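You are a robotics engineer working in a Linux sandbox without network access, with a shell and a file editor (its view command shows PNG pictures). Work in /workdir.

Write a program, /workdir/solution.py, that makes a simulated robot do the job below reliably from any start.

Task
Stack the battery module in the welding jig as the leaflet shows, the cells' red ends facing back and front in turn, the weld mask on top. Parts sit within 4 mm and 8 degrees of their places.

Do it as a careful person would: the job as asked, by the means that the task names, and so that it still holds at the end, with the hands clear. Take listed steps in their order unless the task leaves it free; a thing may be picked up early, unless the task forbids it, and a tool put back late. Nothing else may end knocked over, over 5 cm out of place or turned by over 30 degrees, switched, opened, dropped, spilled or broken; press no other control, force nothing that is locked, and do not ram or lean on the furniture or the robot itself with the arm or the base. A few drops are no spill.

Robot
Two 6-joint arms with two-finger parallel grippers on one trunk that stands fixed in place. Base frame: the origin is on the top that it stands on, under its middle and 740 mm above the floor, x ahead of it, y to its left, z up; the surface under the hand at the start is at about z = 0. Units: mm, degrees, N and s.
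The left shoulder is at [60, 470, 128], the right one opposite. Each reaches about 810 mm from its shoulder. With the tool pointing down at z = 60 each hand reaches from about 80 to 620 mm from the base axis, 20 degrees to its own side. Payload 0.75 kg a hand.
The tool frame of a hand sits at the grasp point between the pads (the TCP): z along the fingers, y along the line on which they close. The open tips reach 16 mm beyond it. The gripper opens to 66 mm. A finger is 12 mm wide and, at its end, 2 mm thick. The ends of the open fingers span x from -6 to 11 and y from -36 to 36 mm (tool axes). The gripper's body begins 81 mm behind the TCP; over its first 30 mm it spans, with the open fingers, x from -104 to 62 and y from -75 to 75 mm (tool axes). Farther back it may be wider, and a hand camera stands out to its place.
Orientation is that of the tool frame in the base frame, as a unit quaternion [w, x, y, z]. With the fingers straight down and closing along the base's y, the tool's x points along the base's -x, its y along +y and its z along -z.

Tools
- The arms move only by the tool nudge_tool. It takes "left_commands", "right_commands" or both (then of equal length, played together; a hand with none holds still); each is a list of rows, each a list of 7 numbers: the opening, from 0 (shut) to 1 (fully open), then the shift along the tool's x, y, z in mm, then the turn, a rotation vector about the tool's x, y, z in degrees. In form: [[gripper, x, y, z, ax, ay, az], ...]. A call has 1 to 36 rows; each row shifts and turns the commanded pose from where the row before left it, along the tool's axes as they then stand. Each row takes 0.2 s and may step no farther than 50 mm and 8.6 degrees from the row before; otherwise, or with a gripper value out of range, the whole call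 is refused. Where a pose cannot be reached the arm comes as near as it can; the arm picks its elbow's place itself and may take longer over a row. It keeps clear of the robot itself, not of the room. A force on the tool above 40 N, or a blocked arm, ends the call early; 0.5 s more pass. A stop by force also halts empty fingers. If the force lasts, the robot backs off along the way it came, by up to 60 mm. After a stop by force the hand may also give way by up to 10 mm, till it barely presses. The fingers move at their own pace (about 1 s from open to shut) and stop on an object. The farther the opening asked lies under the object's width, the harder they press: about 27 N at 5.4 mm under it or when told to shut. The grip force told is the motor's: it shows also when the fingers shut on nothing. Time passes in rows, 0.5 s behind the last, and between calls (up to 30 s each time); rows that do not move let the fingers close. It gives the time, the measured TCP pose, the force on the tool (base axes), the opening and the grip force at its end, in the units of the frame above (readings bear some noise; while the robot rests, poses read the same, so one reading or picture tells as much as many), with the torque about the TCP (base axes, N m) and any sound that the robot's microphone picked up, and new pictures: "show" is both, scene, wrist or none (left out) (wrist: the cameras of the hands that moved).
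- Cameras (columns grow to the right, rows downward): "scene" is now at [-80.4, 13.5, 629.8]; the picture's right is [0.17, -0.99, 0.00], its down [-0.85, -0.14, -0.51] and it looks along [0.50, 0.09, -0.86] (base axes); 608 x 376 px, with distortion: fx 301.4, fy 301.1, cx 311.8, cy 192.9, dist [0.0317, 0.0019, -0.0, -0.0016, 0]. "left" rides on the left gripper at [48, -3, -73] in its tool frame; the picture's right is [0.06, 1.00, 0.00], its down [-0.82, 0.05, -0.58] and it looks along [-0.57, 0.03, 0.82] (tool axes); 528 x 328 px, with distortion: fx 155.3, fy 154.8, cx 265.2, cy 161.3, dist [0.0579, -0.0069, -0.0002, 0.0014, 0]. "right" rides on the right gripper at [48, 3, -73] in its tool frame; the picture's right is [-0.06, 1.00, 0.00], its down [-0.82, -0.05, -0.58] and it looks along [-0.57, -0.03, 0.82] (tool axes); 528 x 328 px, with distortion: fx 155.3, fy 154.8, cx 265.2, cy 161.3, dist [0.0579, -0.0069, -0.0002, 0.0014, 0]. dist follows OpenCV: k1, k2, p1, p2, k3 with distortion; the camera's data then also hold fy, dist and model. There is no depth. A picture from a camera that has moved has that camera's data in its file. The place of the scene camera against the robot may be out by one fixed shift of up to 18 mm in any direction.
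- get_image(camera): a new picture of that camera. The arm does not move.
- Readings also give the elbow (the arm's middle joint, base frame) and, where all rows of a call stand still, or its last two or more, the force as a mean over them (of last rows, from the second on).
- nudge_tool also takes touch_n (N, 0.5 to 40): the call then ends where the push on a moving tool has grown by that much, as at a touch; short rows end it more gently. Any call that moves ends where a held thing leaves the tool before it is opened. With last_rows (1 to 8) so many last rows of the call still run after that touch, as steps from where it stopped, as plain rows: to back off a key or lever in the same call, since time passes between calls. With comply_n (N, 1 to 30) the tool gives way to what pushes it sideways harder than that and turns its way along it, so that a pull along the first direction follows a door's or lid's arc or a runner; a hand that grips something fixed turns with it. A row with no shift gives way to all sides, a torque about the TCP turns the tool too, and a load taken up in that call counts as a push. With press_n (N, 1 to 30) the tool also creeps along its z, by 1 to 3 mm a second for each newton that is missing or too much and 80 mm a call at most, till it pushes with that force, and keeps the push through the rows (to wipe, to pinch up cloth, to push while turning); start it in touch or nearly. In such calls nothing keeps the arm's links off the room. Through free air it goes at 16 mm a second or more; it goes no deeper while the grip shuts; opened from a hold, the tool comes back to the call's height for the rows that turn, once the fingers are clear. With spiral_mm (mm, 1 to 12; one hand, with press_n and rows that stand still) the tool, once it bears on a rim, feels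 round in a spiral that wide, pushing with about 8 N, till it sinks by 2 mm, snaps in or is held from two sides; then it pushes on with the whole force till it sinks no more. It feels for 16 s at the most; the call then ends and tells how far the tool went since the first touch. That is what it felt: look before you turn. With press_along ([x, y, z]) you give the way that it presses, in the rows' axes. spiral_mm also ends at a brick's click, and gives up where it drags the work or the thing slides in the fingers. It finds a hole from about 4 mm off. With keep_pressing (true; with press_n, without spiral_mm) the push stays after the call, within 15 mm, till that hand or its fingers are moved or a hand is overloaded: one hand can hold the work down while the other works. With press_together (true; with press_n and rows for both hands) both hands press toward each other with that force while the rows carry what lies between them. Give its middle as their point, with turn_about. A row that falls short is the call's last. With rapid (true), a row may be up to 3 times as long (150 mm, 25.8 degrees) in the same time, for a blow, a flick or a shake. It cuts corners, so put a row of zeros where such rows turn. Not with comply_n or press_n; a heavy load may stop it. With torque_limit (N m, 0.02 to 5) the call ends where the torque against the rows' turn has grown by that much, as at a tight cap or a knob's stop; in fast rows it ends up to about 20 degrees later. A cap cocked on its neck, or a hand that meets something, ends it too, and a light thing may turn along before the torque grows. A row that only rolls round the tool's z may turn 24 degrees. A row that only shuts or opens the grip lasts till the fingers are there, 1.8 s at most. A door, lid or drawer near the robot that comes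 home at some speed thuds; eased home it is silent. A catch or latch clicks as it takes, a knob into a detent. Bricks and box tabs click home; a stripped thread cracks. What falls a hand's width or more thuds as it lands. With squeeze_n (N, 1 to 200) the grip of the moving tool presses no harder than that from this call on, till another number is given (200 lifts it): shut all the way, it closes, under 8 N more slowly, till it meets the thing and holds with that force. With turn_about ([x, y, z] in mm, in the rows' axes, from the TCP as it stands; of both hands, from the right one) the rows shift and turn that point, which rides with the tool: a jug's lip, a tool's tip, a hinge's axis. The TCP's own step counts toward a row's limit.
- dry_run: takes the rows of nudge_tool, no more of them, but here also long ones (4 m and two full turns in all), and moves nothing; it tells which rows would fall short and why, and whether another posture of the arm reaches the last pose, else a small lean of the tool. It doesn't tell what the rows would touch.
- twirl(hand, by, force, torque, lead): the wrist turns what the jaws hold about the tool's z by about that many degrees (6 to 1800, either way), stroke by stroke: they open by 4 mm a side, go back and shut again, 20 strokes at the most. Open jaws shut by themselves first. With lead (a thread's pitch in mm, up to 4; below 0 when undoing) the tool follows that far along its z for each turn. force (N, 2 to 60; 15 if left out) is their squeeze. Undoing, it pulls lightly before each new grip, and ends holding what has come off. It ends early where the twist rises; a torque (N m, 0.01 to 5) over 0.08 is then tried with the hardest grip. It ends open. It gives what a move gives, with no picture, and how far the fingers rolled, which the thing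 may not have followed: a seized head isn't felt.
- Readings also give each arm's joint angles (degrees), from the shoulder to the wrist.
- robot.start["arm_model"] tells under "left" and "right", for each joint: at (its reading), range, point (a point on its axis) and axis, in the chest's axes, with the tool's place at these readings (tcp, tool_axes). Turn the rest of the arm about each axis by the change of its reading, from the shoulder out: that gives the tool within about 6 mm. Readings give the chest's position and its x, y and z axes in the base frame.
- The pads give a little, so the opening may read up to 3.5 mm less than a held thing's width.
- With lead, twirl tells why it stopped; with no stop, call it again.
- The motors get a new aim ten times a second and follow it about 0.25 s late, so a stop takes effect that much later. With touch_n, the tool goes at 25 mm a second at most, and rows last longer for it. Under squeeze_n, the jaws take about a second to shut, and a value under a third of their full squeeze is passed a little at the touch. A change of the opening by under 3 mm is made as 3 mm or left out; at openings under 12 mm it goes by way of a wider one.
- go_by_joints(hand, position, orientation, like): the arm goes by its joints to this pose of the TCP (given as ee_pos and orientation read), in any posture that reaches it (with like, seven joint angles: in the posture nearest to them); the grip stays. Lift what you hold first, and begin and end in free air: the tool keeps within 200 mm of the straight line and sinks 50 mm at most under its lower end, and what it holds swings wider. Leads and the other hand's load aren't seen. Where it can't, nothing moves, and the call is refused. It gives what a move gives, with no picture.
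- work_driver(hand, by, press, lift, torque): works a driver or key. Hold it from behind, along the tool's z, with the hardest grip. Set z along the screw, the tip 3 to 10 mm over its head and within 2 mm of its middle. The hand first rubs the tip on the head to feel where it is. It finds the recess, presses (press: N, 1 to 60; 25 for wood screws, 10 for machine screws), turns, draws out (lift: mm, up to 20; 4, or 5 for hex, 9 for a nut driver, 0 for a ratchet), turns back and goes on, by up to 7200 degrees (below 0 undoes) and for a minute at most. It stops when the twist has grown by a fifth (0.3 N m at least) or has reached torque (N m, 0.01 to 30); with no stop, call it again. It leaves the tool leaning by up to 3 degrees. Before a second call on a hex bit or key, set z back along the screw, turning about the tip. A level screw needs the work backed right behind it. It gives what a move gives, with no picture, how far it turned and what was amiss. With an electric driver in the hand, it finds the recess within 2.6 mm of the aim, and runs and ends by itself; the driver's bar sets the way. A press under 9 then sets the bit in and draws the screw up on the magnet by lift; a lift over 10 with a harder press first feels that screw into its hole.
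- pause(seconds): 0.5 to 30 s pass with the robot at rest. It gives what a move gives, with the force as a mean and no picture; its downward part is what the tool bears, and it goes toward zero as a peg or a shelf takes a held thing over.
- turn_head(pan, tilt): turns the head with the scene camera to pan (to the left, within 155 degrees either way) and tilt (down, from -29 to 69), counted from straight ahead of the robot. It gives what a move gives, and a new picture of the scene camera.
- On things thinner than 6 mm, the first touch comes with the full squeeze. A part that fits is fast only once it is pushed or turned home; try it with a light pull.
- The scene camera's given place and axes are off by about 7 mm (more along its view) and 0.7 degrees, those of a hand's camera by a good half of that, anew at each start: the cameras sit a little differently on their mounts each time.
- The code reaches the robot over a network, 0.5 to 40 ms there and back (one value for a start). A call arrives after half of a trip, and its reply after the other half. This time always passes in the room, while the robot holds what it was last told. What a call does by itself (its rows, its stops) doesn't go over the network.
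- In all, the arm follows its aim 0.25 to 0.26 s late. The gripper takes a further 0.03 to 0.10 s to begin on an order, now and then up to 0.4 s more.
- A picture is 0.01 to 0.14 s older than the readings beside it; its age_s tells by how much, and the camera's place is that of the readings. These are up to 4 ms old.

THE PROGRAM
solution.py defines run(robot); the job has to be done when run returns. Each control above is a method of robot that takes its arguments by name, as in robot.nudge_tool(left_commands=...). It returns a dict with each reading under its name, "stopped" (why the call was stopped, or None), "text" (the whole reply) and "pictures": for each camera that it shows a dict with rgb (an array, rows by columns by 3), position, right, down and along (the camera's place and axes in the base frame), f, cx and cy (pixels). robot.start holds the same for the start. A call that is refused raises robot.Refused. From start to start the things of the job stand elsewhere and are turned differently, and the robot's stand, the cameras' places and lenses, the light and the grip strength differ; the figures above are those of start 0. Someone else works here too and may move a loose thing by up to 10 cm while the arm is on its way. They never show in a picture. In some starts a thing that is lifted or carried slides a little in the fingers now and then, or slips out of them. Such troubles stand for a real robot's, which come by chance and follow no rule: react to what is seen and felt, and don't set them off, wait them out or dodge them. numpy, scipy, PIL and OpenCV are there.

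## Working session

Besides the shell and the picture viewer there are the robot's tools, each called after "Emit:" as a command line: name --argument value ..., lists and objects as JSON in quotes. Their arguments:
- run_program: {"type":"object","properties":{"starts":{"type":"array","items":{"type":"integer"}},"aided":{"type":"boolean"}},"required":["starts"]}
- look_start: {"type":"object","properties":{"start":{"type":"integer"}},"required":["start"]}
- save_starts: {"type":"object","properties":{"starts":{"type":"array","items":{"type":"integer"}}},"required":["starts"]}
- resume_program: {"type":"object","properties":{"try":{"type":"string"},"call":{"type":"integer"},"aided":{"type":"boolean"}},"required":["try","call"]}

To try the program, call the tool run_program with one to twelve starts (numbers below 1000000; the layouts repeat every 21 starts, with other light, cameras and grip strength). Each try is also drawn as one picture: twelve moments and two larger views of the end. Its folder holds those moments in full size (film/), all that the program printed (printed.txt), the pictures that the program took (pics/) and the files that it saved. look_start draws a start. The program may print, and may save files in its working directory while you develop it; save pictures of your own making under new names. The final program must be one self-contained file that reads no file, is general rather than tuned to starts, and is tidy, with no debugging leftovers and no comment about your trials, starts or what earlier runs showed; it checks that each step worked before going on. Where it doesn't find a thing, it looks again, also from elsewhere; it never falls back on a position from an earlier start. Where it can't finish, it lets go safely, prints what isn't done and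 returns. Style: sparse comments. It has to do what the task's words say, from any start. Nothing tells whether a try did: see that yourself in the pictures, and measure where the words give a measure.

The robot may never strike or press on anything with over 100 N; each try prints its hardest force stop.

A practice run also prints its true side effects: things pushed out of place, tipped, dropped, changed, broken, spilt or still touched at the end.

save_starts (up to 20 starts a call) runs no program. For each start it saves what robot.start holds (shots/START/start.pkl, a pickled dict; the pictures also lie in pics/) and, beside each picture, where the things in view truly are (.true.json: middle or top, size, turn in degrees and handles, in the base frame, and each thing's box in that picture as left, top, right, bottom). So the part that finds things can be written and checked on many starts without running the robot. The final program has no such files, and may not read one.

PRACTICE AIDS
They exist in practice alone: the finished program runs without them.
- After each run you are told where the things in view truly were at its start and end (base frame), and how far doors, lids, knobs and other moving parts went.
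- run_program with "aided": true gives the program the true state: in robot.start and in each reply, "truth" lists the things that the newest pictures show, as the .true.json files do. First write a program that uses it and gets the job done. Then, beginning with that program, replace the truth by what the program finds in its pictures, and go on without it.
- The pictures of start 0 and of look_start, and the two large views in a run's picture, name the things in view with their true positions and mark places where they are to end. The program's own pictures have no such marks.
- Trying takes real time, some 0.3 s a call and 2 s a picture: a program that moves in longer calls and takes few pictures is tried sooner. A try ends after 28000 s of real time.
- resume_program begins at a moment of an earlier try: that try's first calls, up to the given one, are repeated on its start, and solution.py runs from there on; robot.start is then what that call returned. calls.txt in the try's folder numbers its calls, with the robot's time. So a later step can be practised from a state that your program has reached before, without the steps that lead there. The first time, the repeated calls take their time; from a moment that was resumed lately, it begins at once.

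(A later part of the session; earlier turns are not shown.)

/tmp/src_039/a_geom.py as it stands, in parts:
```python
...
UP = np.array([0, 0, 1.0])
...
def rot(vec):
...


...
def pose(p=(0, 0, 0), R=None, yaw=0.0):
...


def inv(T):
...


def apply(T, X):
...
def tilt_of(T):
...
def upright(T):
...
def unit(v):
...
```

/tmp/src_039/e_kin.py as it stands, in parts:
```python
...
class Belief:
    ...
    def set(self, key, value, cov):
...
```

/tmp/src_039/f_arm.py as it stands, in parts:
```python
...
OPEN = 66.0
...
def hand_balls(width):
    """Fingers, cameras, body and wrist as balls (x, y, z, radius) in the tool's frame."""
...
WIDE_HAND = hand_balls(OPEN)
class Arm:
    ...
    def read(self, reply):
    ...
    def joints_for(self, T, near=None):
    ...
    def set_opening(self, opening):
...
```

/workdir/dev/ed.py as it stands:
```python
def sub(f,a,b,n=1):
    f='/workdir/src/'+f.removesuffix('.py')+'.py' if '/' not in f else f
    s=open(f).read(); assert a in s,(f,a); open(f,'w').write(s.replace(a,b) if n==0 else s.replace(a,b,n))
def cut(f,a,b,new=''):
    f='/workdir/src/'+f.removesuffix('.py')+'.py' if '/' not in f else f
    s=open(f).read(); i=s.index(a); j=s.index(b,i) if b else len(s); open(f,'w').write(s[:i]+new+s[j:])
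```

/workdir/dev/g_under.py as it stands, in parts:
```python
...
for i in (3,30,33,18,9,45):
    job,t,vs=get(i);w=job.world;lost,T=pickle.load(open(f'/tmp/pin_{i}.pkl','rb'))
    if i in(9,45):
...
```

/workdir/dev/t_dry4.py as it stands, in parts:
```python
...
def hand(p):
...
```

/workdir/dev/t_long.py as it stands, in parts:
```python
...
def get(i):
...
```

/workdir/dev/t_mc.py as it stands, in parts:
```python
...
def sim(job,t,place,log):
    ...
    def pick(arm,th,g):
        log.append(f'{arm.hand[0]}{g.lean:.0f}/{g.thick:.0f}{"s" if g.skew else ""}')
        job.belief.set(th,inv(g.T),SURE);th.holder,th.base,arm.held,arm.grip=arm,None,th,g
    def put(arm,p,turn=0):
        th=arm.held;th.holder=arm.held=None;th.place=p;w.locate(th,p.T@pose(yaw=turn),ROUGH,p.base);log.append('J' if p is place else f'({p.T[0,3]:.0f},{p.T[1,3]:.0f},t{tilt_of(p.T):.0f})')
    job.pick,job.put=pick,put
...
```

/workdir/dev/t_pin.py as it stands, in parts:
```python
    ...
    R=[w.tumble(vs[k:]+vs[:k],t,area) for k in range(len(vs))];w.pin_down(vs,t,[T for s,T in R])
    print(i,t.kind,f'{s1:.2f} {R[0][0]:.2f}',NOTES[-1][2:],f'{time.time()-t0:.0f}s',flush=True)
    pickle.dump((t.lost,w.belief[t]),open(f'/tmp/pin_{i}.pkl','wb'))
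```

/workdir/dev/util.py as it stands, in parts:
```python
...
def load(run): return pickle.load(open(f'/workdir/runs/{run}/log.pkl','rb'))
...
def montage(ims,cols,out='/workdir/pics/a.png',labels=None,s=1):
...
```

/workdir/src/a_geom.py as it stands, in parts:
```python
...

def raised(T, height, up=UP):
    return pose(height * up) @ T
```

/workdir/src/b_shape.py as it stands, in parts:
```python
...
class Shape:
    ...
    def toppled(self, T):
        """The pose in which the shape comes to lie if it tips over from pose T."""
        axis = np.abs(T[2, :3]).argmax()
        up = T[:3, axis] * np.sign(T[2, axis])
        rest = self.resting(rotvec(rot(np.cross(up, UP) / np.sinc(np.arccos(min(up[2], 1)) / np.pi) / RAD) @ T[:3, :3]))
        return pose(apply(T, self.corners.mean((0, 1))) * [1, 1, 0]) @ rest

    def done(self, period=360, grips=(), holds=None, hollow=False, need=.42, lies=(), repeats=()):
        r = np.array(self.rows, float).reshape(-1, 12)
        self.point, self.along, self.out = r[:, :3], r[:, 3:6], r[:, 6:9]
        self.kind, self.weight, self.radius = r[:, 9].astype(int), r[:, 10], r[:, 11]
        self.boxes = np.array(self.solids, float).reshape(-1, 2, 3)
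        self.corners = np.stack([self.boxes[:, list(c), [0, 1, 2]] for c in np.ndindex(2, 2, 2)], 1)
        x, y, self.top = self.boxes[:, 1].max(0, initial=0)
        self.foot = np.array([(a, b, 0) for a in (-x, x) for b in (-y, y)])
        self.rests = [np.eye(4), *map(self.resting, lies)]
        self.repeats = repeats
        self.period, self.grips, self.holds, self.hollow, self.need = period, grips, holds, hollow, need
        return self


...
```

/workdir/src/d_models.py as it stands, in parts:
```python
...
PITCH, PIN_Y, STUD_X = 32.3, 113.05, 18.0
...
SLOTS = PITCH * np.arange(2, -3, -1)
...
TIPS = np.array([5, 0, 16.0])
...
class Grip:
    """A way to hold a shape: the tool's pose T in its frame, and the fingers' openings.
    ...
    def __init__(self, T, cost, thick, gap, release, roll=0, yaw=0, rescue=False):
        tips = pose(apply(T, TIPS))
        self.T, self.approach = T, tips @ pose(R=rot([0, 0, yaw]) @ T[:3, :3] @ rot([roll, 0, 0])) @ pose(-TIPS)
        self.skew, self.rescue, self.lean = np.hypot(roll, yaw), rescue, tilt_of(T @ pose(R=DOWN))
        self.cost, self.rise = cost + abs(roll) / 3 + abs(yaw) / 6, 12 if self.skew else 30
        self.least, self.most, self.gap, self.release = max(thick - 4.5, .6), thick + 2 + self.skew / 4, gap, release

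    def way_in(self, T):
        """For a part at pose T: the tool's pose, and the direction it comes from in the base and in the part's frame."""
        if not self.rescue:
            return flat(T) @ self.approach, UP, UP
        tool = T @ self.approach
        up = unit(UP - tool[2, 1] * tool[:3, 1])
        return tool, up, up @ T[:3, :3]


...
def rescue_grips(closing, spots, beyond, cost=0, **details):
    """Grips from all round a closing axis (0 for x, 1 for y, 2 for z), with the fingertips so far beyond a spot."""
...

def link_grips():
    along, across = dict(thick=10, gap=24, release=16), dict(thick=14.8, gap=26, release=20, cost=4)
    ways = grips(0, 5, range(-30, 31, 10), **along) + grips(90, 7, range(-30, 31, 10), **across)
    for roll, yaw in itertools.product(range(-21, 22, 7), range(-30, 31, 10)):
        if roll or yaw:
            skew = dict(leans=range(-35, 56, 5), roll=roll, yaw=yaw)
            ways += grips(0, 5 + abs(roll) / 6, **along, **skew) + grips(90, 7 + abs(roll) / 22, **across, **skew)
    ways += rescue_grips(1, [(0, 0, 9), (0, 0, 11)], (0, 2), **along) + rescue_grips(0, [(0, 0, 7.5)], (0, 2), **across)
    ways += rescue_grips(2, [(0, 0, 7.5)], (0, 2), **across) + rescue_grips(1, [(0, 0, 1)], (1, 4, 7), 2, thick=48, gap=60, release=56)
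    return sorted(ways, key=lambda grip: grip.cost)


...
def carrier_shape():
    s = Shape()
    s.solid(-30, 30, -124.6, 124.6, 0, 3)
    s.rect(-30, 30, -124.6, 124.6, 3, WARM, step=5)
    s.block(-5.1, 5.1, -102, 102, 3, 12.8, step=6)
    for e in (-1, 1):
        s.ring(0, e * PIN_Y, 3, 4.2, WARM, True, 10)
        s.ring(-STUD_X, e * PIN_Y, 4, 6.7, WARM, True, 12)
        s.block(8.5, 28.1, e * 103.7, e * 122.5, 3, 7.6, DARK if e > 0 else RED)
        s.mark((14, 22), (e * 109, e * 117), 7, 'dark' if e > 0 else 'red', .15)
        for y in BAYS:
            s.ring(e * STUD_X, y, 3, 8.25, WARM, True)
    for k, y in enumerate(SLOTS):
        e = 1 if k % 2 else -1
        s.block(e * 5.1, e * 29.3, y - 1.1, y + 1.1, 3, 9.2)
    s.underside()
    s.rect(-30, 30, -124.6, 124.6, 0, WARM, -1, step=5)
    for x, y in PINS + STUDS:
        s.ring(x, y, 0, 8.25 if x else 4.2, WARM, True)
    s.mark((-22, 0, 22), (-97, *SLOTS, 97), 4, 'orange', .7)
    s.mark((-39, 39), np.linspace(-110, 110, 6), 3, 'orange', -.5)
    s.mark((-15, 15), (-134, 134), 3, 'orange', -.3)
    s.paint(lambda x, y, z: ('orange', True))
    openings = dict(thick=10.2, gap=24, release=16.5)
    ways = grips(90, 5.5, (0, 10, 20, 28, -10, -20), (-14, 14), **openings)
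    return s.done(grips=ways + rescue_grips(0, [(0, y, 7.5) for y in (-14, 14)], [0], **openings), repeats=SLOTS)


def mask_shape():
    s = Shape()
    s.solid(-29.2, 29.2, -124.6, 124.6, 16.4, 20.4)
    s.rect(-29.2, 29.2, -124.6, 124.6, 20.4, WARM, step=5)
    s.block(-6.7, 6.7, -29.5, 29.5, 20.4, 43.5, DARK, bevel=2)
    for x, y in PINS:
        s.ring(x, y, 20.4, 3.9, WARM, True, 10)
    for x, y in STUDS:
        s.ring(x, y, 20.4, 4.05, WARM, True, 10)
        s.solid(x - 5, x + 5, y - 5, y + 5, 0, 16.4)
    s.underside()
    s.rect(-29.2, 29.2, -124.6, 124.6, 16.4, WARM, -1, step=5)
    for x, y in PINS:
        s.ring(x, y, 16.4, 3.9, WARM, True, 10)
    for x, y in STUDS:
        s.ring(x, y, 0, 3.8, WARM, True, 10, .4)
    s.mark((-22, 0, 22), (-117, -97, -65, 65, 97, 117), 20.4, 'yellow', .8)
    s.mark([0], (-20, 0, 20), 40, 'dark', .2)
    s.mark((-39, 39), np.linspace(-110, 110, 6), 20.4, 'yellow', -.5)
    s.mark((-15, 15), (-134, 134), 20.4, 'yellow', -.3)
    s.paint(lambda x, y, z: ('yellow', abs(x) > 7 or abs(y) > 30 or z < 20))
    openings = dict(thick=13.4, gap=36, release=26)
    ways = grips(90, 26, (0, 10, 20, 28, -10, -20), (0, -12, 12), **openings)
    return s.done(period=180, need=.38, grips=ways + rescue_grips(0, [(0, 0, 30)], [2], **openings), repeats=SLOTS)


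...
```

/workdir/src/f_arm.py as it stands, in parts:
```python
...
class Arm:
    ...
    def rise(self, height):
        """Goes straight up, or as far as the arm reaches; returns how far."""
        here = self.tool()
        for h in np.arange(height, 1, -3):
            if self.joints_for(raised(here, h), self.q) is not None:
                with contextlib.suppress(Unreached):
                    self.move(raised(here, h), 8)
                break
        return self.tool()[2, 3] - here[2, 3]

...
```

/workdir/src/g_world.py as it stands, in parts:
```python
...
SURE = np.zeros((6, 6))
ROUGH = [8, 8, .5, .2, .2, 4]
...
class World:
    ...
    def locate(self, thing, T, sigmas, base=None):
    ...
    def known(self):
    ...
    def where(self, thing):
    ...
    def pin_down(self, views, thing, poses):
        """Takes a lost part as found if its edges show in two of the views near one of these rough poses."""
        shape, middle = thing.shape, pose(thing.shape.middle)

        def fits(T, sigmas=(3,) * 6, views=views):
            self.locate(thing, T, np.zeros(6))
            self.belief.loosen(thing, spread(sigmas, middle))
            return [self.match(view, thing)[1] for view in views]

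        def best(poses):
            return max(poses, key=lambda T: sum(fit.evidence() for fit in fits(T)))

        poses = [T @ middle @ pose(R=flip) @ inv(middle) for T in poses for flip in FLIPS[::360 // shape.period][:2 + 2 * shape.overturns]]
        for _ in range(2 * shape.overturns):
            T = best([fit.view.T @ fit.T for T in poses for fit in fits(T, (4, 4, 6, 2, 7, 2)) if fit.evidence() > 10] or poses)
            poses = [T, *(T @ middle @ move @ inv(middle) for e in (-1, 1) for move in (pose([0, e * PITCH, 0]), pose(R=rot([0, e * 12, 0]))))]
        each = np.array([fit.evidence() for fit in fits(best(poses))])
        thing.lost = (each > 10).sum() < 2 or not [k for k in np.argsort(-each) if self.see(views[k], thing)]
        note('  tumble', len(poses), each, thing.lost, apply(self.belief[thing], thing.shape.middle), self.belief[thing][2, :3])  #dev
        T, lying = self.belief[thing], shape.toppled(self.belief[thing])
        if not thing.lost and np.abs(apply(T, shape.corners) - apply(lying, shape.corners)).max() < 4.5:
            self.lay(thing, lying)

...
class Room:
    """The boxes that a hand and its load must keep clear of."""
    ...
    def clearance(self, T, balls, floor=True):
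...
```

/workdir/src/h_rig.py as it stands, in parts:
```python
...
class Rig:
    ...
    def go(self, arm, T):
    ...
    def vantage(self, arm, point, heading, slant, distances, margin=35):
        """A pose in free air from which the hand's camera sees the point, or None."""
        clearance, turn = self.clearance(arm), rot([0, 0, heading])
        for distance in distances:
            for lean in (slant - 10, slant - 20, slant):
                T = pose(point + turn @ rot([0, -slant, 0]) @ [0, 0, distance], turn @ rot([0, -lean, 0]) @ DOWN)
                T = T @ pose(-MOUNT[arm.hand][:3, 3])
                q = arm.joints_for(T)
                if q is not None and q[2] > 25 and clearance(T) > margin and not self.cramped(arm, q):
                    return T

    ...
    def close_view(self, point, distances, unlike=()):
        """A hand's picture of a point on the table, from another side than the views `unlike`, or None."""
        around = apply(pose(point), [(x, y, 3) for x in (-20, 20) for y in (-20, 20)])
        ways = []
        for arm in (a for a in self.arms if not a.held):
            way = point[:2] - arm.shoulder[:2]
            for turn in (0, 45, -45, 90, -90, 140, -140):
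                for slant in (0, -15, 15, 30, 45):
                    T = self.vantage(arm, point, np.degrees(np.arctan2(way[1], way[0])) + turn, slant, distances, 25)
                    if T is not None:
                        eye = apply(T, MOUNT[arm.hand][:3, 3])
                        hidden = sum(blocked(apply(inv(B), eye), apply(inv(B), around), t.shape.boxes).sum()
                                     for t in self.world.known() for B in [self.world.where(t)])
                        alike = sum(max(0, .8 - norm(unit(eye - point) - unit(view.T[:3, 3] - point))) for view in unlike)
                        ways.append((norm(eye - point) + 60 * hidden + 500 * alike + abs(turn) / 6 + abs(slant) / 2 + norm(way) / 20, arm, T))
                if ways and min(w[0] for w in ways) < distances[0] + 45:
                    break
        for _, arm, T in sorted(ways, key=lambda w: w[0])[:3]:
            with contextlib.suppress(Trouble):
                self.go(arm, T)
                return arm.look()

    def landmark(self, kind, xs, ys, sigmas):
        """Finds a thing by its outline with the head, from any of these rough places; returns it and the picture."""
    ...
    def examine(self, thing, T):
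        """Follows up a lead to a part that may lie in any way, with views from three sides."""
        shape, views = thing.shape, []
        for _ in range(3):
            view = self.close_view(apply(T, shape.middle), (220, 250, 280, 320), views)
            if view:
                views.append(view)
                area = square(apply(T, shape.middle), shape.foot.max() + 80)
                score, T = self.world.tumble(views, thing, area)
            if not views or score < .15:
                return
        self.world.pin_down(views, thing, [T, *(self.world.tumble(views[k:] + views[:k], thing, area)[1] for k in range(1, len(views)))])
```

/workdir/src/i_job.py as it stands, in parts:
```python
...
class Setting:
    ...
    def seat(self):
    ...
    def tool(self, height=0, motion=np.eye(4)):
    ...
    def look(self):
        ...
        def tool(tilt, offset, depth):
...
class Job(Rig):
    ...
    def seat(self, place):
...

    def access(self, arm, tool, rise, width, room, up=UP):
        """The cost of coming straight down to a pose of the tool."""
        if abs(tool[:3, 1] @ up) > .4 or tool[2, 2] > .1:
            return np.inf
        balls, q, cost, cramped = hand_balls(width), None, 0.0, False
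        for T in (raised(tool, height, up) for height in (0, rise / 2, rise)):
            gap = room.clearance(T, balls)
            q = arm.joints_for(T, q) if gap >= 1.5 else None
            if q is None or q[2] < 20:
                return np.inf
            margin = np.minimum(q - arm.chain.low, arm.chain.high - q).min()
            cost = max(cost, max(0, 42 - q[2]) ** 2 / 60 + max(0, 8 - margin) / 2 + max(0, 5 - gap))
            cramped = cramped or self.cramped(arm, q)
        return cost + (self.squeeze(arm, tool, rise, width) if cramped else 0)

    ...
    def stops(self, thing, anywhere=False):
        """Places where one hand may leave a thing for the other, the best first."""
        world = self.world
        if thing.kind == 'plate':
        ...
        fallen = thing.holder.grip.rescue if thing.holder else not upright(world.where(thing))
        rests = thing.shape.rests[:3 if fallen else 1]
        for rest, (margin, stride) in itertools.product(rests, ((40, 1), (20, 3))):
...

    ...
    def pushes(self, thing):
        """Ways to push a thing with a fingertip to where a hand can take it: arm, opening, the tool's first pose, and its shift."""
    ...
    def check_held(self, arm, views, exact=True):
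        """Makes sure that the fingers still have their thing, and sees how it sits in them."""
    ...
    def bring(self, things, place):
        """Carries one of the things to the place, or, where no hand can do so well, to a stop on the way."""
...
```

```bash
cd /workdir; grep -n "FLIPS" src/*.py; sed -n 1,60p src/c_view.py; cat dev/fake.py dev/x_res.py dev/drops.py
```

```text
src/c_view.py:5:FLIPS = np.array([np.diag(d) for d in ((1, 1, 1), (-1, -1, 1), (1, -1, -1), (-1, 1, -1))])
src/c_view.py:256:        flip = FLIPS[random.integers(4, size=count) * (np.arange(count) % 10 > 7)]
src/c_view.py:258:    agree, whole = scores(p[:1].repeat(4, 0), R[0] @ FLIPS)
src/c_view.py:259:    k = np.argmax(agree / whole + .001 * (R[0] @ FLIPS)[:, 2, 2])
src/c_view.py:260:    return agree[k] / whole[k], pose(p[0], R[0] @ FLIPS[k]) @ pose(-shape.middle)
src/g_world.py:207:        poses = [T @ middle @ pose(R=flip) @ inv(middle) for T in poses for flip in FLIPS[::360 // shape.period][:2 + 2 * shape.overturns]]


# ---------------------------------------------------------------- pictures

FLIPS = np.array([np.diag(d) for d in ((1, 1, 1), (-1, -1, 1), (1, -1, -1), (-1, 1, -1))])


class View:
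    """One picture; T is the camera's pose as far as it is known."""

    def __init__(self, pic):
        self.f = np.array([pic['f'], pic.get('fy', pic['f'])])
        self.c = np.array([pic['cx'], pic['cy']])
        self.dist = np.array(pic.get('dist', [0] * 5), float)
        self.T = pose(pic['position'], rigid(np.array([pic['right'], pic['down'], pic['along']]).T))
        rgb = np.asarray(pic['rgb'], np.float32)
        self.h, self.w = rgb.shape[:2]
        self.hidden, self.mount, self.width = np.zeros((self.h, self.w), np.uint8), np.eye(4), 0.0
        px = rgb[::3, ::3].reshape(-1, 3)
        level = px.mean(1)
        grey = px[(level > np.percentile(level, 55)) & (level < 240) & (np.ptp(px, axis=1) < .3 * level)]
        self.rgb = rgb * (160 / np.maximum(np.median(grey if len(grey) > 50 else px, axis=0), 20)).astype(np.float32)
        smooth = cv2.GaussianBlur(self.rgb, (0, 0), .6)
        self.gx = cv2.Scharr(smooth, -1, 1, 0) / 32
        self.gy = cv2.Scharr(smooth, -1, 0, 1) / 32
        self.tints = None

    def project(self, X):
        z = np.maximum(X[..., 2], 1e-3)
        x, y = np.clip(X[..., 0] / z, -2.4, 2.4), np.clip(X[..., 1] / z, -2.4, 2.4)
        k1, k2, p1, p2, k3 = self.dist
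        r = x * x + y * y
        s = np.minimum(r, 5.0)
        g = 1 + s * (k1 + s * (k2 + s * k3))
        return np.stack([x * g + 2 * p1 * x * y + p2 * (r + 2 * x * x),
                         y * g + p1 * (r + 2 * y * y) + 2 * p2 * x * y], -1) * self.f + self.c

    def pixels(self, X):
        return self.project(apply(inv(self.T), X))

    def rays(self, uv):
        uv = np.asarray(uv, float).reshape(-1, 2)
        d = np.c_[(uv - self.c) / self.f, np.ones(len(uv))]
        for _ in range(12):
            d[:, :2] += .85 * (uv - self.project(d)) / self.f
        return d @ self.T[:3, :3].T

    def on_level(self, uv, z):
        d = self.rays(uv)
        return self.T[:3, 3] + d * ((z - self.T[2, 3]) / np.minimum(d[:, 2], -1e-3))[:, None]

    def between_fingers(self, C):
        X = apply(self.mount, C)
        return (np.abs(X[:, 1]) < self.width / 2 + .9) & (X[:, 2] < 8)

    def inside(self, uv, in_front=False):
        u, v = uv[..., 0], uv[..., 1]
        ok = (u > 3) & (v > 3) & (u < self.w - 4) & (v < self.h - 4)
        return ok & (in_front | (self.hidden[np.where(ok, v + .5, 0).astype(int), np.where(ok, u + .5, 0).astype(int)] == 0))

from core import *
class Fake:
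    """arms with a band of friction, blind: for testing the planning"""
    class Refused(Exception): pass
    def __init__(s,i):
        s.start=start(i);s.d={k:v for k,v in s.start.items()};s.n=0
        s.ch={h:Chain(s.start['arm_model'][h],np.array(s.start['chest position'],float)) for h in('left','right')}
        s.q={h:np.array(s.start[h+'_joint angles'])[JOINTS] for h in s.ch};s.c=dict(s.q);s.rows=0;s.thick=0
    def nudge_tool(s,show=None,**k):
        for h in s.ch:
            for r in k.get(h+'_commands',[]):
                assert norm(r[1:4])<=50 and norm(r[4:])<=8.6,r
                c=s.ch[h].solve(s.ch[h].fk(s.c[h])@twist(np.array(r[1:])),s.c[h]);assert c is not None
                s.c[h]=c;q=s.q[h]=np.clip(s.q[h],c-BAND,c+BAND)
                T=s.ch[h].fk(q);x,y,z,w=Rotation.from_matrix(T[:3,:3]).as_quat();s.rows+=1
                s.d.update({h+'_ee_pos':T[:3,3],h+'_orientation':[w,x,y,z],h+'_joint angles':np.insert(q,2,0),h+'_gripper_width':max(r[0]*66,s.thick)})
        s.n+=1
        return dict(s.d,stopped=None,pictures={})
    def dry_run(s,**k):
        s.dry=getattr(s,'dry',0)+1;bad=[]
        for h in s.ch:
            c=s.c[h];T=s.ch[h].fk(c)
            for n,r in enumerate(k.get(h+'_commands',[])):
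                T=T@twist(np.array(r[1:]));q=s.ch[h].ik(T)
                if q is None or q[2]>151 or s.body.clearance(T,WIDE_HAND,False)<14: bad.append(str(n+1))
        return dict(text='left hand would fall short: row '+', '.join(bad)+' (row 1' if bad else 'fine')
    def turn_head(s,**k): return dict(s.d)
def real_run(robot):
    job = restore(STATE, robot)
    job.todo = job.todo[:NSTEP]
    try:
        job.finish()
    except Trouble as t:
        print('Stopped', t)
    job.withdraw()
from core import *
import fake,re;from fake import Fake
def drops(runs):
    out=[]
    for r in runs:
        N=open(f'/workdir/runs/{r}/notes.txt').read().splitlines();kind=None;cur=None
        for l in N:
            if not l[:1].isdigit(): continue
            c=int(l.split()[0]);m=re.match(r'\d+ carry (black link|red link|\w+)',l)
            if m: kind=m[1]
            if cur and (' width ' in l or ' shove ' in l or 'FAILED' in l): cur[3]=c;out.append(tuple(cur));cur=None
            if kind in('carrier','mask') and 'TROUBLE' in l and ('dropped' in l or 'left the tool' in l or 'slipped' in l): cur=[r,kind,c,9999]
        if cur: out.append(tuple(cur))
    return out
def scene(run,kind,a,b,limit=99):
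    L=load(run);c=max(k for k in L['states'] if k<=a);fake.start=lambda i:L['start'];job=restore(L['states'][c],Fake(0));w=job.world
    t=next(t for t in w.things if t.kind==kind and not t.done);t.lost=True;t.handled=True;t.haunts=[];vs=[]
    for call in range(a,min(b,len(L['calls']))+1):
        cam=list(L['calls'][call-1][2]['pictures'])
        if not cam or cam[0]=='scene': continue
        A=[x for x in L['arms'] if x['call']==call and x['hand']==cam[0]]
        if not A: continue
        arm=w.arms[cam[0]=='right'];arm.q=A[-1]['q'];arm.width=L['calls'][call-1][2][cam[0]+'_gripper_width']
        p=dict(L['calls'][call-1][2]['pictures'][cam[0]]);p['rgb']=cv2.imread(picfile(run,L,call,cam[0]))[:,:,::-1];v=arm.view(p);v.call=call;vs.append(v)
        if len(vs)>=limit: break
    return job,t,vs
RUNS=[f'040_start{i}' for i in range(110,122)]+['039_start105','039_start99']
if __name__=='__main__':
    D=drops(RUNS)
    for i,d in enumerate(D): print(i,d)
    ims=[];lab=[]
    for i in map(int,sys.argv[1:]):
        job,t,vs=scene(*D[i],limit=4)
        for v in vs: ims.append(np.clip(v.rgb,0,255).astype('uint8')[:230,64:464]);lab.append(f'{i} {v.call}')
    if ims: montage(ims,4,labels=lab)
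```

```bash
cd /workdir; cp -r src /tmp/src_041pre; cd dev; cat > /tmp/e.py <<'EOF'
from ed import *
# looking
sub('g_world',"FLIPS[::360 // shape.period][:2 + 2 * shape.overturns]]","FLIPS[:2 + 2 * shape.overturns:360 // shape.period]]")
sub('g_world',"""        if not thing.lost and np.abs(apply(T, shape.corners) - apply(lying, shape.corners)).max() < 4.5:
""","""        if not thing.lost and (upright(lying) or not shape.overturns) and np.abs(apply(T - lying, shape.corners)).max() < 4.5:
""")
sub('h_rig',"clearance, turn = self.clearance(arm), rot([0, 0, heading])","room, turn = Room(self.world), rot([0, 0, heading])")
sub('h_rig',"q[2] > 25 and clearance(T) > margin and","q[2] > 25 and room.clearance(T, WIDE_HAND) > margin and")
sub('h_rig',"""                self.go(arm, T)
                return arm.look()
""","""                self.go(arm, T)
                arm.set_opening(OPEN)
                return arm.look()
""")
sub('h_rig',"self.close_view(apply(T, shape.middle), (220, 250, 280, 320), views)","self.close_view(apply(T, shape.middle), (250, 290, 330, 220) if shape.overturns else (220, 250, 280, 320), views)")
# turning over
sub('a_geom','''def raised(T, height, up=UP):''','''def way_out(tool):
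    """The steepest way up along which open fingers slide off what is between them."""
    return unit(UP - tool[2, 1] * tool[:3, 1])


def raised(T, height, up=UP):''')
sub('d_models',"""        up = unit(UP - tool[2, 1] * tool[:3, 1])
        return tool, up, up @ T[:3, :3]
""","""        return tool, way_out(tool), way_out(tool) @ T[:3, :3]
""")
sub('d_models',"12 if self.skew else 30","12 if self.skew and not rescue else 30")
sub('d_models','''def link_grips():''','''def edge_grips(spots, thick):
    """Rescue grips on the long edges of a flat part, by which it can be turned over."""
    rolls = [0, *(e * roll for roll in (15, 30, 38, 45) for e in (-1, 1))]
    return [Grip(pose(spot, rot([0, -90 * np.sign(spot[0]), 0]) @ rot([0, 0, flip])) @ pose(reach * UP - TIPS), 15 - reach / 1.5, thick, 20, 16, roll, rescue=True)
            for spot, reach, roll, flip in itertools.product(spots, (15, 12, 10), rolls, (90, 270))]


def link_grips():''')
sub('d_models',"""    return s.done(grips=ways + rescue_grips(0, [(0, y, 7.5) for y in (-14, 14)], [0], **openings), repeats=SLOTS)
""","""    ways += rescue_grips(0, [(0, y, 7.5) for y in (-14, 14)], [0], **openings)
    ways += edge_grips([(30, 0, 1.5), (-30, PITCH, 1.5), (-30, -PITCH, 1.5)], 3)
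    return s.done(grips=ways, lies=[(0, 39, 0), (0, -39, 0)], repeats=SLOTS)
""")
sub('d_models',"""    return s.done(period=180, need=.38, grips=ways + rescue_grips(0, [(0, 0, 30)], [2], **openings), repeats=SLOTS)
""","""    ways += rescue_grips(0, [(0, 0, 30)], [2], **openings) + edge_grips([(29.2, 0, 18.4), (-29.2, 0, 18.4)], 4)
    return s.done(period=180, need=.38, grips=ways, lies=[(0, 39, 0)], repeats=SLOTS)
""")
sub('f_arm','''        """Goes straight up, or as far as the arm reaches; returns how far."""
        here = self.tool()
''','''        """Goes straight up, or as far as the arm reaches; returns how far."""
        here = self.tool()
        up = UP if self.held or abs(here[2, 1]) < .4 else way_out(here)
''')
sub('f_arm',"raised(here, h)","raised(here, h, up)",0)
sub('i_job','''    def access(self, arm, tool, rise, width, room, up=UP):
        """The cost of coming straight down to a pose of the tool."""
        if abs(tool[:3, 1] @ up) > .4 or tool[2, 2] > .1:
''','''    def access(self, arm, tool, rise, width, room):
        """The cost of coming straight down to a pose of the tool."""
        up = UP if abs(tool[2, 1]) < .4 else way_out(tool)
        if up[2] < .6 or tool[2, 2] > .1:
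''')
EOF
grep -n "up" ../src/i_job.py | grep -v upright | head -30
```

```text
109:        """Goes down to the seat by stages, and gives up where the part catches."""
145:    def access(self, arm, tool, rise, width, room, up=UP):
147:        if abs(tool[:3, 1] @ up) > .4 or tool[2, 2] > .1:
150:        for T in (raised(tool, height, up) for height in (0, rise / 2, rise)):
161:    def depth(thing, hold, up=UP):
163:        return ((thing.shape.corners - apply(hold, TIPS)) @ up).max()
172:            tool, up, own_up = grip.way_in(start)
173:            if up[2] > .6:
175:                cost += self.access(arm, tool, self.depth(thing, grip.T, own_up) + grip.rise, grip.gap, room, up)
211:        """Whether a thing left at a stop can go on well: to its place, or if it lies there, towards standing up."""
262:        _, up, own_up = grip.way_in(world.where(thing))
263:        depth = self.depth(thing, grip.T, own_up)
267:            return raised(grip.way_in(world.where(thing))[0], height, up)
304:        left = self.depth(thing, inv(self.belief[thing]), own_up)
425:                with contextlib.suppress(Trouble):
440:        """Lifts a hand straight up, till it and its load are clear."""
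```

```bash
cd /workdir/dev; python - <<'EOF'
s=open('/tmp/e.py').read()
s=s.replace('''def way_out(tool):
    """The steepest way up along which open fingers slide off what is between them."""
    return unit(UP - tool[2, 1] * tool[:3, 1])''','''def way_out(tool, level=.4):
    """The way up along which open fingers slide off what is between them; straight up if they close about level."""
    return UP if abs(tool[2, 1]) < level else unit(UP - tool[2, 1] * tool[:3, 1])''')
s=s.replace('''return tool, way_out(tool), way_out(tool) @ T[:3, :3]
""")''','''up = way_out(tool, 0)
        return tool, up, up @ T[:3, :3]
""")''')
s=s.replace("up = UP if self.held or abs(here[2, 1]) < .4 else way_out(here)","up = UP if self.held else way_out(here)")
s=s.replace("""def access(self, arm, tool, rise, width, room):""","""def access(self, arm, tool, rise, width, room, up=None):""")
s=s.replace("up = UP if abs(tool[2, 1]) < .4 else way_out(tool)\n","up = way_out(tool) if up is None else up\n")
s+='''
sub('i_job',"(bool(g.skew), g.rescue) == (skew, fallen)","(g.skew > 0 and not g.rescue, g.rescue) == (skew, fallen)")
sub('i_job',"""        start = self.seat(stop)
        ways =""","""        start = self.seat(stop) if stop.base else thing.shape.toppled(stop.T)
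        ways =""")
sub('i_job',"""        self.check_held(arm, [arm.look()])
        left""","""        self.check_held(arm, [arm.look()], exact=not (grip.rescue and thing.shape.overturns))
        left""")
'''
open('/tmp/e.py','w').write(s)
EOF
PYTHONPATH=. python /tmp/e.py; sed -i 's/g.thick:.0f/g.most:.0f/' t_mc.py; cat core.py | head -40; ls /tmp/pin_*.pkl | wc -l
```

```text
import sys,pickle,json,time,glob
sys.path.insert(0,'/workdir/dev')
for f in sorted(glob.glob('/workdir/src/*.py')): exec(compile(open(f).read(),f,'exec'))
exec(open("/workdir/dev/hook.py").read())
from util import load,pics,montage,zoom,start,plot
np.set_printoptions(precision=2,suppress=True,linewidth=200)
exec(open('/workdir/dev/tools.py').read())
47
```

```bash
cd /workdir/dev; cat > t_turn.py <<'EOF'
from t_long import *
def sim(job,t,place,log):
    w=job.world
    def pick(arm,th,g):
        log.append(f'{arm.hand[0]}{g.lean:.0f}/roll{g.skew:.0f}/c{g.cost:.0f}')
        job.belief.set(th,inv(g.T),SURE);th.holder,th.base,arm.held,arm.grip=arm,None,th,g
    def put(arm,p,turn=0):
        th=arm.held;th.holder=arm.held=None;th.place=p;T=p.T@pose(yaw=turn);w.locate(th,T if p.base else th.shape.toppled(T),ROUGH,p.base);log.append('J' if p is place else f'({p.T[0,3]:.0f},{p.T[1,3]:.0f},t{tilt_of(p.T):.0f})')
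    def shove(th):
        for arm,o,tool,shift in itertools.islice(job.pushes(th),1):
            w.locate(th,pose(shift)@w.where(th),ROUGH);log.append(f'shove{shift.round()}');return
        log.append('noshove')
    job.pick,job.put,job.shove=pick,put,shove
    for k in range(6):
        try: job.bring([t],place)
        except Trouble as e:
            log.append('!'+str(e)[:12])
            if not log[-2:][0].startswith('shove'): return False
        if t.place is place: return True
    return False
for i in map(int,sys.argv[1:]):
    job,t,vs=get(i);w=job.world;r=job.robot;r.body=job.body;r.dry=0;job.tested={}
    for a in job.arms: r.q[a.hand]=a.q.copy();r.c[a.hand]=np.array(a.command);a.command=a.q;r.c[a.hand]=a.q.copy();a.parked=True
    lost,T=pickle.load(open(f'/tmp/pin_{i}.pkl','rb'));w.locate(t,T,ROUGH);t.tried=[]
    log=[];t0=time.time();res=sim(job,t,job.todo[0][1],log)
    print(i,t.kind,lost,apply(T,t.shape.middle).round(),T[2,:3],'OK' if res else 'FAIL',' '.join(log),'dry',r.dry,f'{time.time()-t0:.0f}s',flush=True)
EOF
(timeout 550 python t_turn.py 1 8 4 3 > /tmp/o1 2>&1 &  timeout 550 python t_turn.py 9 18 30 33 45 > /tmp/o2 2>&1; wait); cat /tmp/o1 /tmp/o2
```

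```text
1 carrier False [ 198. -240.   14.] [-0.25  0.01 -0.97] OK shove[ 37. -10.   0.] !no hand can  shove[-112.  112.    0.] !no hand can  r90/roll30/c15 (117,-100,t39) r20/roll0/c3 J dry 65 6s
8 carrier False [149.  62.  11.] [-0. -0. -1.] FAIL noshove !no hand can  dry 10 4s
4 carrier True [ 35. -95.  39.] [-0.97  0.03 -0.25] OK l90/roll15/c13 (97,120,t39) l20/roll0/c3 J dry 22 4s
3 mask False [387. 145.  25.] [-0. -0. -1.] FAIL noshove !no hand can  dry 0 0s
9 mask False [424.  -6.  24.] [ 0.66  0.   -0.75] FAIL noshove !no hand can  dry 0 1s
18 mask False [ 47. 128.  21.] [ 0.75  0.01 -0.66] OK l90/roll15/c12 (66,126,t39) l10/roll0/c2 J dry 32 3s
30 mask False [324. 120.  24.] [ 0.38  0.01 -0.92] OK l90/roll30/c17 (91,120,t39) l10/roll0/c1 J dry 19 3s
33 mask False [146. -31.  25.] [ 0. -0. -1.] FAIL shove[ -27. -100.    0.] !no hand can  shove[38.  0.  0.] !no hand can  shove[-19.  33.   0.] !no hand can  shove[-29. -17.   0.] !no hand can  shove[38.  0.  0.] !no hand can  shove[-29.  17.   0.] !no hand can  dry 34 10s
45 mask False [336. 244.  19.] [-0.72  0.02 -0.7 ] FAIL shove[-33.  19.   0.] !no hand can  shove[-33.  19.   0.] !no hand can  shove[-37.  10.   0.] !no hand can  shove[ 17. -29.   0.] !no hand can  shove[33.  9.  0.] !no hand can  shove[-33.  19.   0.] !no hand can  dry 18 2s
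```

```bash
cd /workdir/dev; cat > t_turnv.py <<'EOF'
from t_long import *
import collections
ims=[]
for i in map(int,sys.argv[1:]):
    job,t,vs=get(i);w=job.world;r=job.robot;r.body=job.body;r.dry=0;job.tested={}
    for a in job.arms: r.q[a.hand]=a.q.copy();a.command=a.q;r.c[a.hand]=a.q.copy();a.parked=True
    lost,T=pickle.load(open(f'/tmp/pin_{i}.pkl','rb'));w.locate(t,T,ROUGH);t.tried=[]
    im=np.full((420,640,3),255,np.uint8);P=lambda X:np.round(np.c_[320-X[:,1]/2,370-X[:,0]/2]).astype(np.int32)
    for x in w.known():
        if x.kind=='table': continue
        for b in apply(w.where(x),x.shape.corners): cv2.polylines(im,[cv2.convexHull(P(b))],True,(255,0,0) if x is t else (0,0,0))
    ims.append(im)
    room=Room(w,[t],[(t.shape,T)]);own=Room(w,w.things,[(t.shape,T)]);why=collections.Counter()
    for g in t.shape.grips:
        if g.rescue and g.gap==20:
            tool,up,ou=g.way_in(T);balls=hand_balls(g.gap)
            if up[2]<.6 or tool[2,2]>.1: continue
            if own.clearance(tool,balls)<1.5: why['own',round(g.skew)]+=1;continue
            if room.clearance(tool,balls)<1.5: why['room',round(g.skew)]+=1;continue
            for a in job.arms:
                q=a.joints_for(tool);why[a.hand,'ik' if q is None else 'ok %.0f'%job.access(a,tool,40,20,room,up),round(g.skew)]+=1
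    print(i,dict(why))
montage(ims,3,labels=sys.argv[1:])
EOF
python t_turnv.py 1 8 3 9 33 45; grep -n "def montage" -A12 util.py | head -30; sed -n 1,116p ../src/e_kin.py | sed -n 1,75p
```

```text
1 {('room', 30): 6, ('own', 38): 4, ('own', 45): 8, ('room', 38): 4, ('left', 'ik', 45): 4, ('right', 'ok inf', 45): 2, ('right', 'ik', 45): 2, ('left', 'ik', 30): 6, ('right', 'ok inf', 30): 3, ('right', 'ik', 30): 3, ('left', 'ik', 38): 4, ('right', 'ok inf', 38): 2, ('right', 'ik', 38): 2}
8 {('own', 38): 6, ('own', 45): 12, ('room', 38): 10, ('room', 45): 5, ('left', 'ik', 38): 2, ('right', 'ik', 38): 2, ('left', 'ik', 45): 1, ('right', 'ik', 45): 1}
3 {('own', 38): 8, ('own', 45): 12, ('room', 38): 4}
9 {('room', 0): 6, ('room', 15): 6, ('own', 30): 2, ('own', 38): 4, ('own', 45): 6, ('left', 'ok 3', 30): 2, ('right', 'ik', 30): 2, ('room', 30): 2, ('left', 'ok 3', 38): 1, ('right', 'ik', 38): 1, ('room', 38): 1}
33 {('own', 38): 8, ('own', 45): 12, ('room', 38): 4}
45 {('room', 0): 6, ('room', 15): 6, ('own', 30): 2, ('own', 38): 4, ('own', 45): 6, ('room', 30): 4, ('room', 38): 2}
17:def montage(ims,cols,out='/workdir/pics/a.png',labels=None,s=1):
18-    v=[]
19-    for i,im in enumerate(ims):
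20-        im=np.ascontiguousarray(im[:,:,::-1])
21-        if s!=1: im=cv2.resize(im,None,fx=s,fy=s,interpolation=cv2.INTER_CUBIC if s>1 else cv2.INTER_AREA)
22-        if labels: cv2.putText(im,str(labels[i]),(5,im.shape[0]-8),0,.55,(0,255,255),1)
23-        v.append(im)
24-    while len(v)%cols: v.append(v[0]*0)
25-    cv2.imwrite(out,np.vstack([np.hstack(v[j:j+cols]) for j in range(0,len(v),cols)]))
26-def zoom(im,x,y,w,h,s,grid=20):
27-    c=cv2.resize(im[y:y+h,x:x+w],None,fx=s,fy=s,interpolation=cv2.INTER_CUBIC)
28-    for gx in range((x//grid+1)*grid,x+w,grid):
29-        X=int((gx-x+.5)*s);cv2.line(c,(X,0),(X,8),(255,0,255),1);cv2.putText(c,str(gx),(X-12,20),0,.4,(255,0,255),1)


# ---------------------------------------------------------------- kinematics and estimation

JOINTS = [0, 1, 3, 4, 5, 6]


class Chain:
    """The six moving joints of an arm."""

    def __init__(self, model, chest):
        self.zero = np.array(model['at'], float)[JOINTS]
        self.point = np.array(model['point'], float)[JOINTS] + chest
        self.axis = np.array(model['axis'], float)[JOINTS]
        self.axis /= norm(self.axis, 1)[:, None]
        self.low, self.high = np.array(model['range'], float)[JOINTS].T + [[3], [-3]]
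        self.tool = pose(np.array(model['tcp']) + chest, rigid(np.array(model['tool_axes']).T))
        self.wrist = apply(inv(self.tool), self.point[4])
        self.span = .992 * (norm(self.point[2] - self.point[1]) + norm(self.point[4] - self.point[2]))

    def links(self, q):
        R, t, axes, points = np.eye(3), np.zeros(3), [], []
        for a, p, d in zip(self.axis, self.point, q - self.zero):
            axes.append(R @ a)
            points.append(R @ p + t)
            turn = rot(a * d)
            t, R = t + R @ (p - turn @ p), R @ turn
        return np.array(axes), np.array(points), pose(t, R) @ self.tool

    def fk(self, q):
        return self.links(q)[2]

    def jacobian(self, q):
        axes, points, T = self.links(q)
        return T, np.c_[np.cross(axes, T[:3, 3] - points) @ T[:3, :3] * RAD, axes @ T[:3, :3]].T

    def torque(self, q):
        """Torque of the arm's own weight about each joint."""
        axes, points, T = self.links(q)
        tau = np.zeros(6)
        for n, centre, weight in ((2, points[1:3].mean(0), 8), (3, points[[2, 4]].mean(0), 7.5), (6, apply(T, [-10, 0, -120]), 9)):
            tau[:n] += (axes * np.cross(centre - points, [0, 0, -weight / 1000])).sum(1)[:n]
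        return tau

    def solve(self, T, q):
        scale = np.array([1, 1, 1, 3, 3, 3.0])
        for _ in range(25):
            here, J = self.jacobian(q)
            miss = untwist(inv(here) @ T) * scale
            if np.abs(miss).max() < 2e-3:
                return q
            J = J * scale[:, None]
            step = np.linalg.solve(J.T @ J + .01 * np.eye(6), J.T @ miss)
            q = q + step * min(1, 25 / np.abs(step).max())

    def ik(self, T, near=None):
        """Joints for the pose T, elbow up and not stretched out, or None."""
        wrist = apply(T, self.wrist) - self.point[1]
        if norm(wrist) > self.span:
            return None
        if near is None:
            near = np.array([self.zero[0], 5, 70, 0, 95, 0.0])
            here = self.fk(near)[:3, 3] - self.point[1]
            near[0] += self.axis[0, 2] * wrap(np.degrees(np.arctan2(wrist[1], wrist[0]) - np.arctan2(here[1], here[0])))
            here, J = self.jacobian(near)
            near[5] = J[5, 5] * yaw_of(inv(here) @ T)
        q = self.solve(T, near)
        return q if q is not None and self.allows(q) else None

    def allows(self, q):
        return (q > self.low).all() and (q < self.high).all() and q[2] > 14 and q[4] > 20


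class Belief:
    """One Gaussian estimate of all poses and of the errors of arms and cameras."""
```

View /workdir/pics/a.png

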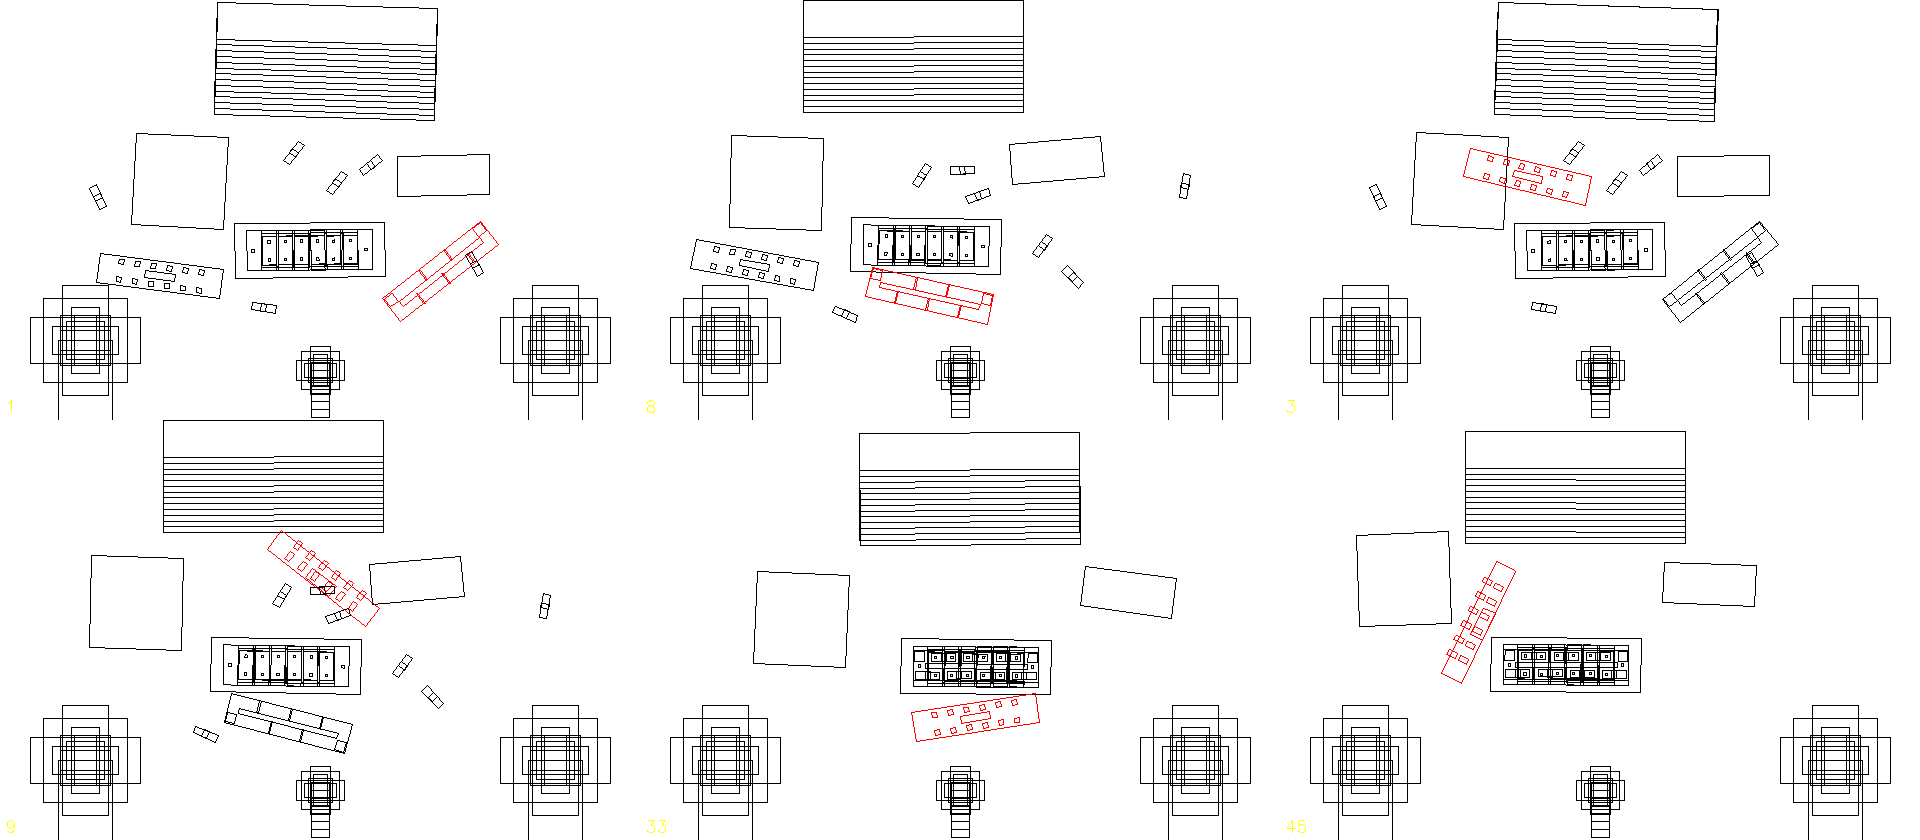

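```bash
cd /workdir/dev; cat > /tmp/e.py <<'EOF'
from ed import *
cut('d_models','def edge_grips(','def link_grips','''def turning_grips(spots, thick, gap):
    """Rescue grips for a flat part that lies upside down: on a long edge to turn it over, or across it to move it."""
    rolls = [0, *(e * roll for roll in (15, 30, 38, 45) for e in (-1, 1))]
    ways = [Grip(pose(spot, rot([0, -90 * np.sign(spot[0]), 0]) @ rot([0, 0, flip])) @ pose(reach * UP - TIPS),
                 10 - reach / 1.5, thick, gap, 16, roll, rescue=True)
            for spot, reach, roll, flip in itertools.product(spots, (15, 12, 10), rolls, (90, 270))]
    x, _, z = spots[0]
    return ways + [grip for grip in rescue_grips(0, [(0, 0, z)], [6], 12, thick=2 * x, gap=66, release=66) if grip.lean > 145]


''')
sub('d_models',"edge_grips([(30, 0, 1.5), (-30, PITCH, 1.5), (-30, -PITCH, 1.5)], 3)","turning_grips([(30, 0, 1.5), (-30, PITCH, 1.5), (-30, -PITCH, 1.5)], 3, 20)")
sub('d_models',"edge_grips([(29.2, 0, 18.4), (-29.2, 0, 18.4)], 4)","turning_grips([(29.2, 0, 18.4), (-29.2, 0, 18.4)], 4, 28)")
sub('d_models',"lies=[(0, 39, 0), (0, -39, 0)], repeats=SLOTS)","lies=[(0, 39, 0), (0, -39, 0), (0, 180, 0)], ups=[UP, -UP], repeats=SLOTS)")
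sub('d_models',"""    return s.done(period=180, need=.38, grips=ways, lies=[(0, 39, 0)], repeats=SLOTS)""","""    ups = [rot([0, angle, 0]) @ UP for angle in (0, 134, 180, 226)]
    return s.done(period=180, need=.38, grips=ways, lies=[(0, 39, 0), (0, 180, 0)], ups=ups, repeats=SLOTS)""")
sub('b_shape',"""        axis = np.abs(T[2, :3]).argmax()
        up = T[:3, axis] * np.sign(T[2, axis])
""","""        up = max((T[:3, :3] @ up for up in self.ups), key=lambda up: up[2])
""")
sub('b_shape',"lies=(), repeats=()):","lies=(), ups=(*np.eye(3), *-np.eye(3)), repeats=()):")
sub('b_shape',"        self.repeats = repeats\n","        self.ups, self.repeats = ups, repeats\n")
sub('i_job',"thing.shape.rests[:3 if fallen else 1]","thing.shape.rests[:None if fallen else 1]")
EOF
PYTHONPATH=. python /tmp/e.py; (timeout 550 python t_turn.py 1 8 4 3 > /tmp/o1 2>&1 &  timeout 550 python t_turn.py 9 18 30 33 45 > /tmp/o2 2>&1; wait); cat /tmp/o1 /tmp/o2
```

```text
1 carrier False [ 198. -240.   14.] [-0.25  0.01 -0.97] OK shove[ 0. 38.  0.] !no hand can  r90/roll38/c15 (117,-100,t39) r20/roll0/c3 J dry 46 5s
8 carrier False [149.  62.  11.] [-0. -0. -1.] OK shove[ -27. -100.    0.] !no hand can  l165/roll0/c21 (60,-160,t180) r90/roll38/c15 (123,-140,t39) l10/roll0/c2 J dry 95 17s
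4 carrier True [ 35. -95.  39.] [-0.97  0.03 -0.25] OK l90/roll15/c8 (97,120,t39) l20/roll0/c3 J dry 22 5s
3 mask False [387. 145.  25.] [-0. -0. -1.] FAIL noshove !no hand can  dry 0 2s
9 mask False [424.  -6.  24.] [ 0.66  0.   -0.75] FAIL noshove !no hand can  dry 0 2s
18 mask False [ 47. 128.  21.] [ 0.75  0.01 -0.66] OK l90/roll30/c10 (66,126,t39) l10/roll0/c2 J dry 39 3s
30 mask False [324. 120.  24.] [ 0.38  0.01 -0.92] OK l90/roll30/c10 (91,120,t39) l10/roll0/c1 J dry 19 4s
33 mask False [146. -31.  25.] [ 0. -0. -1.] FAIL shove[-32. -55.   0.] !no hand can  r180/roll0/c21 (120,-120,t180) r165/roll0/c21 (120,-120,t180) r165/roll0/c21 (120,-120,t180) r165/roll0/c21 (120,-120,t180) r165/roll0/c21 (120,-120,t180) dry 135 40s
45 mask False [336. 244.  19.] [-0.72  0.02 -0.7 ] OK l90/roll45/c18 (111,120,t39) l0/roll0/c0 J dry 20 3s
```

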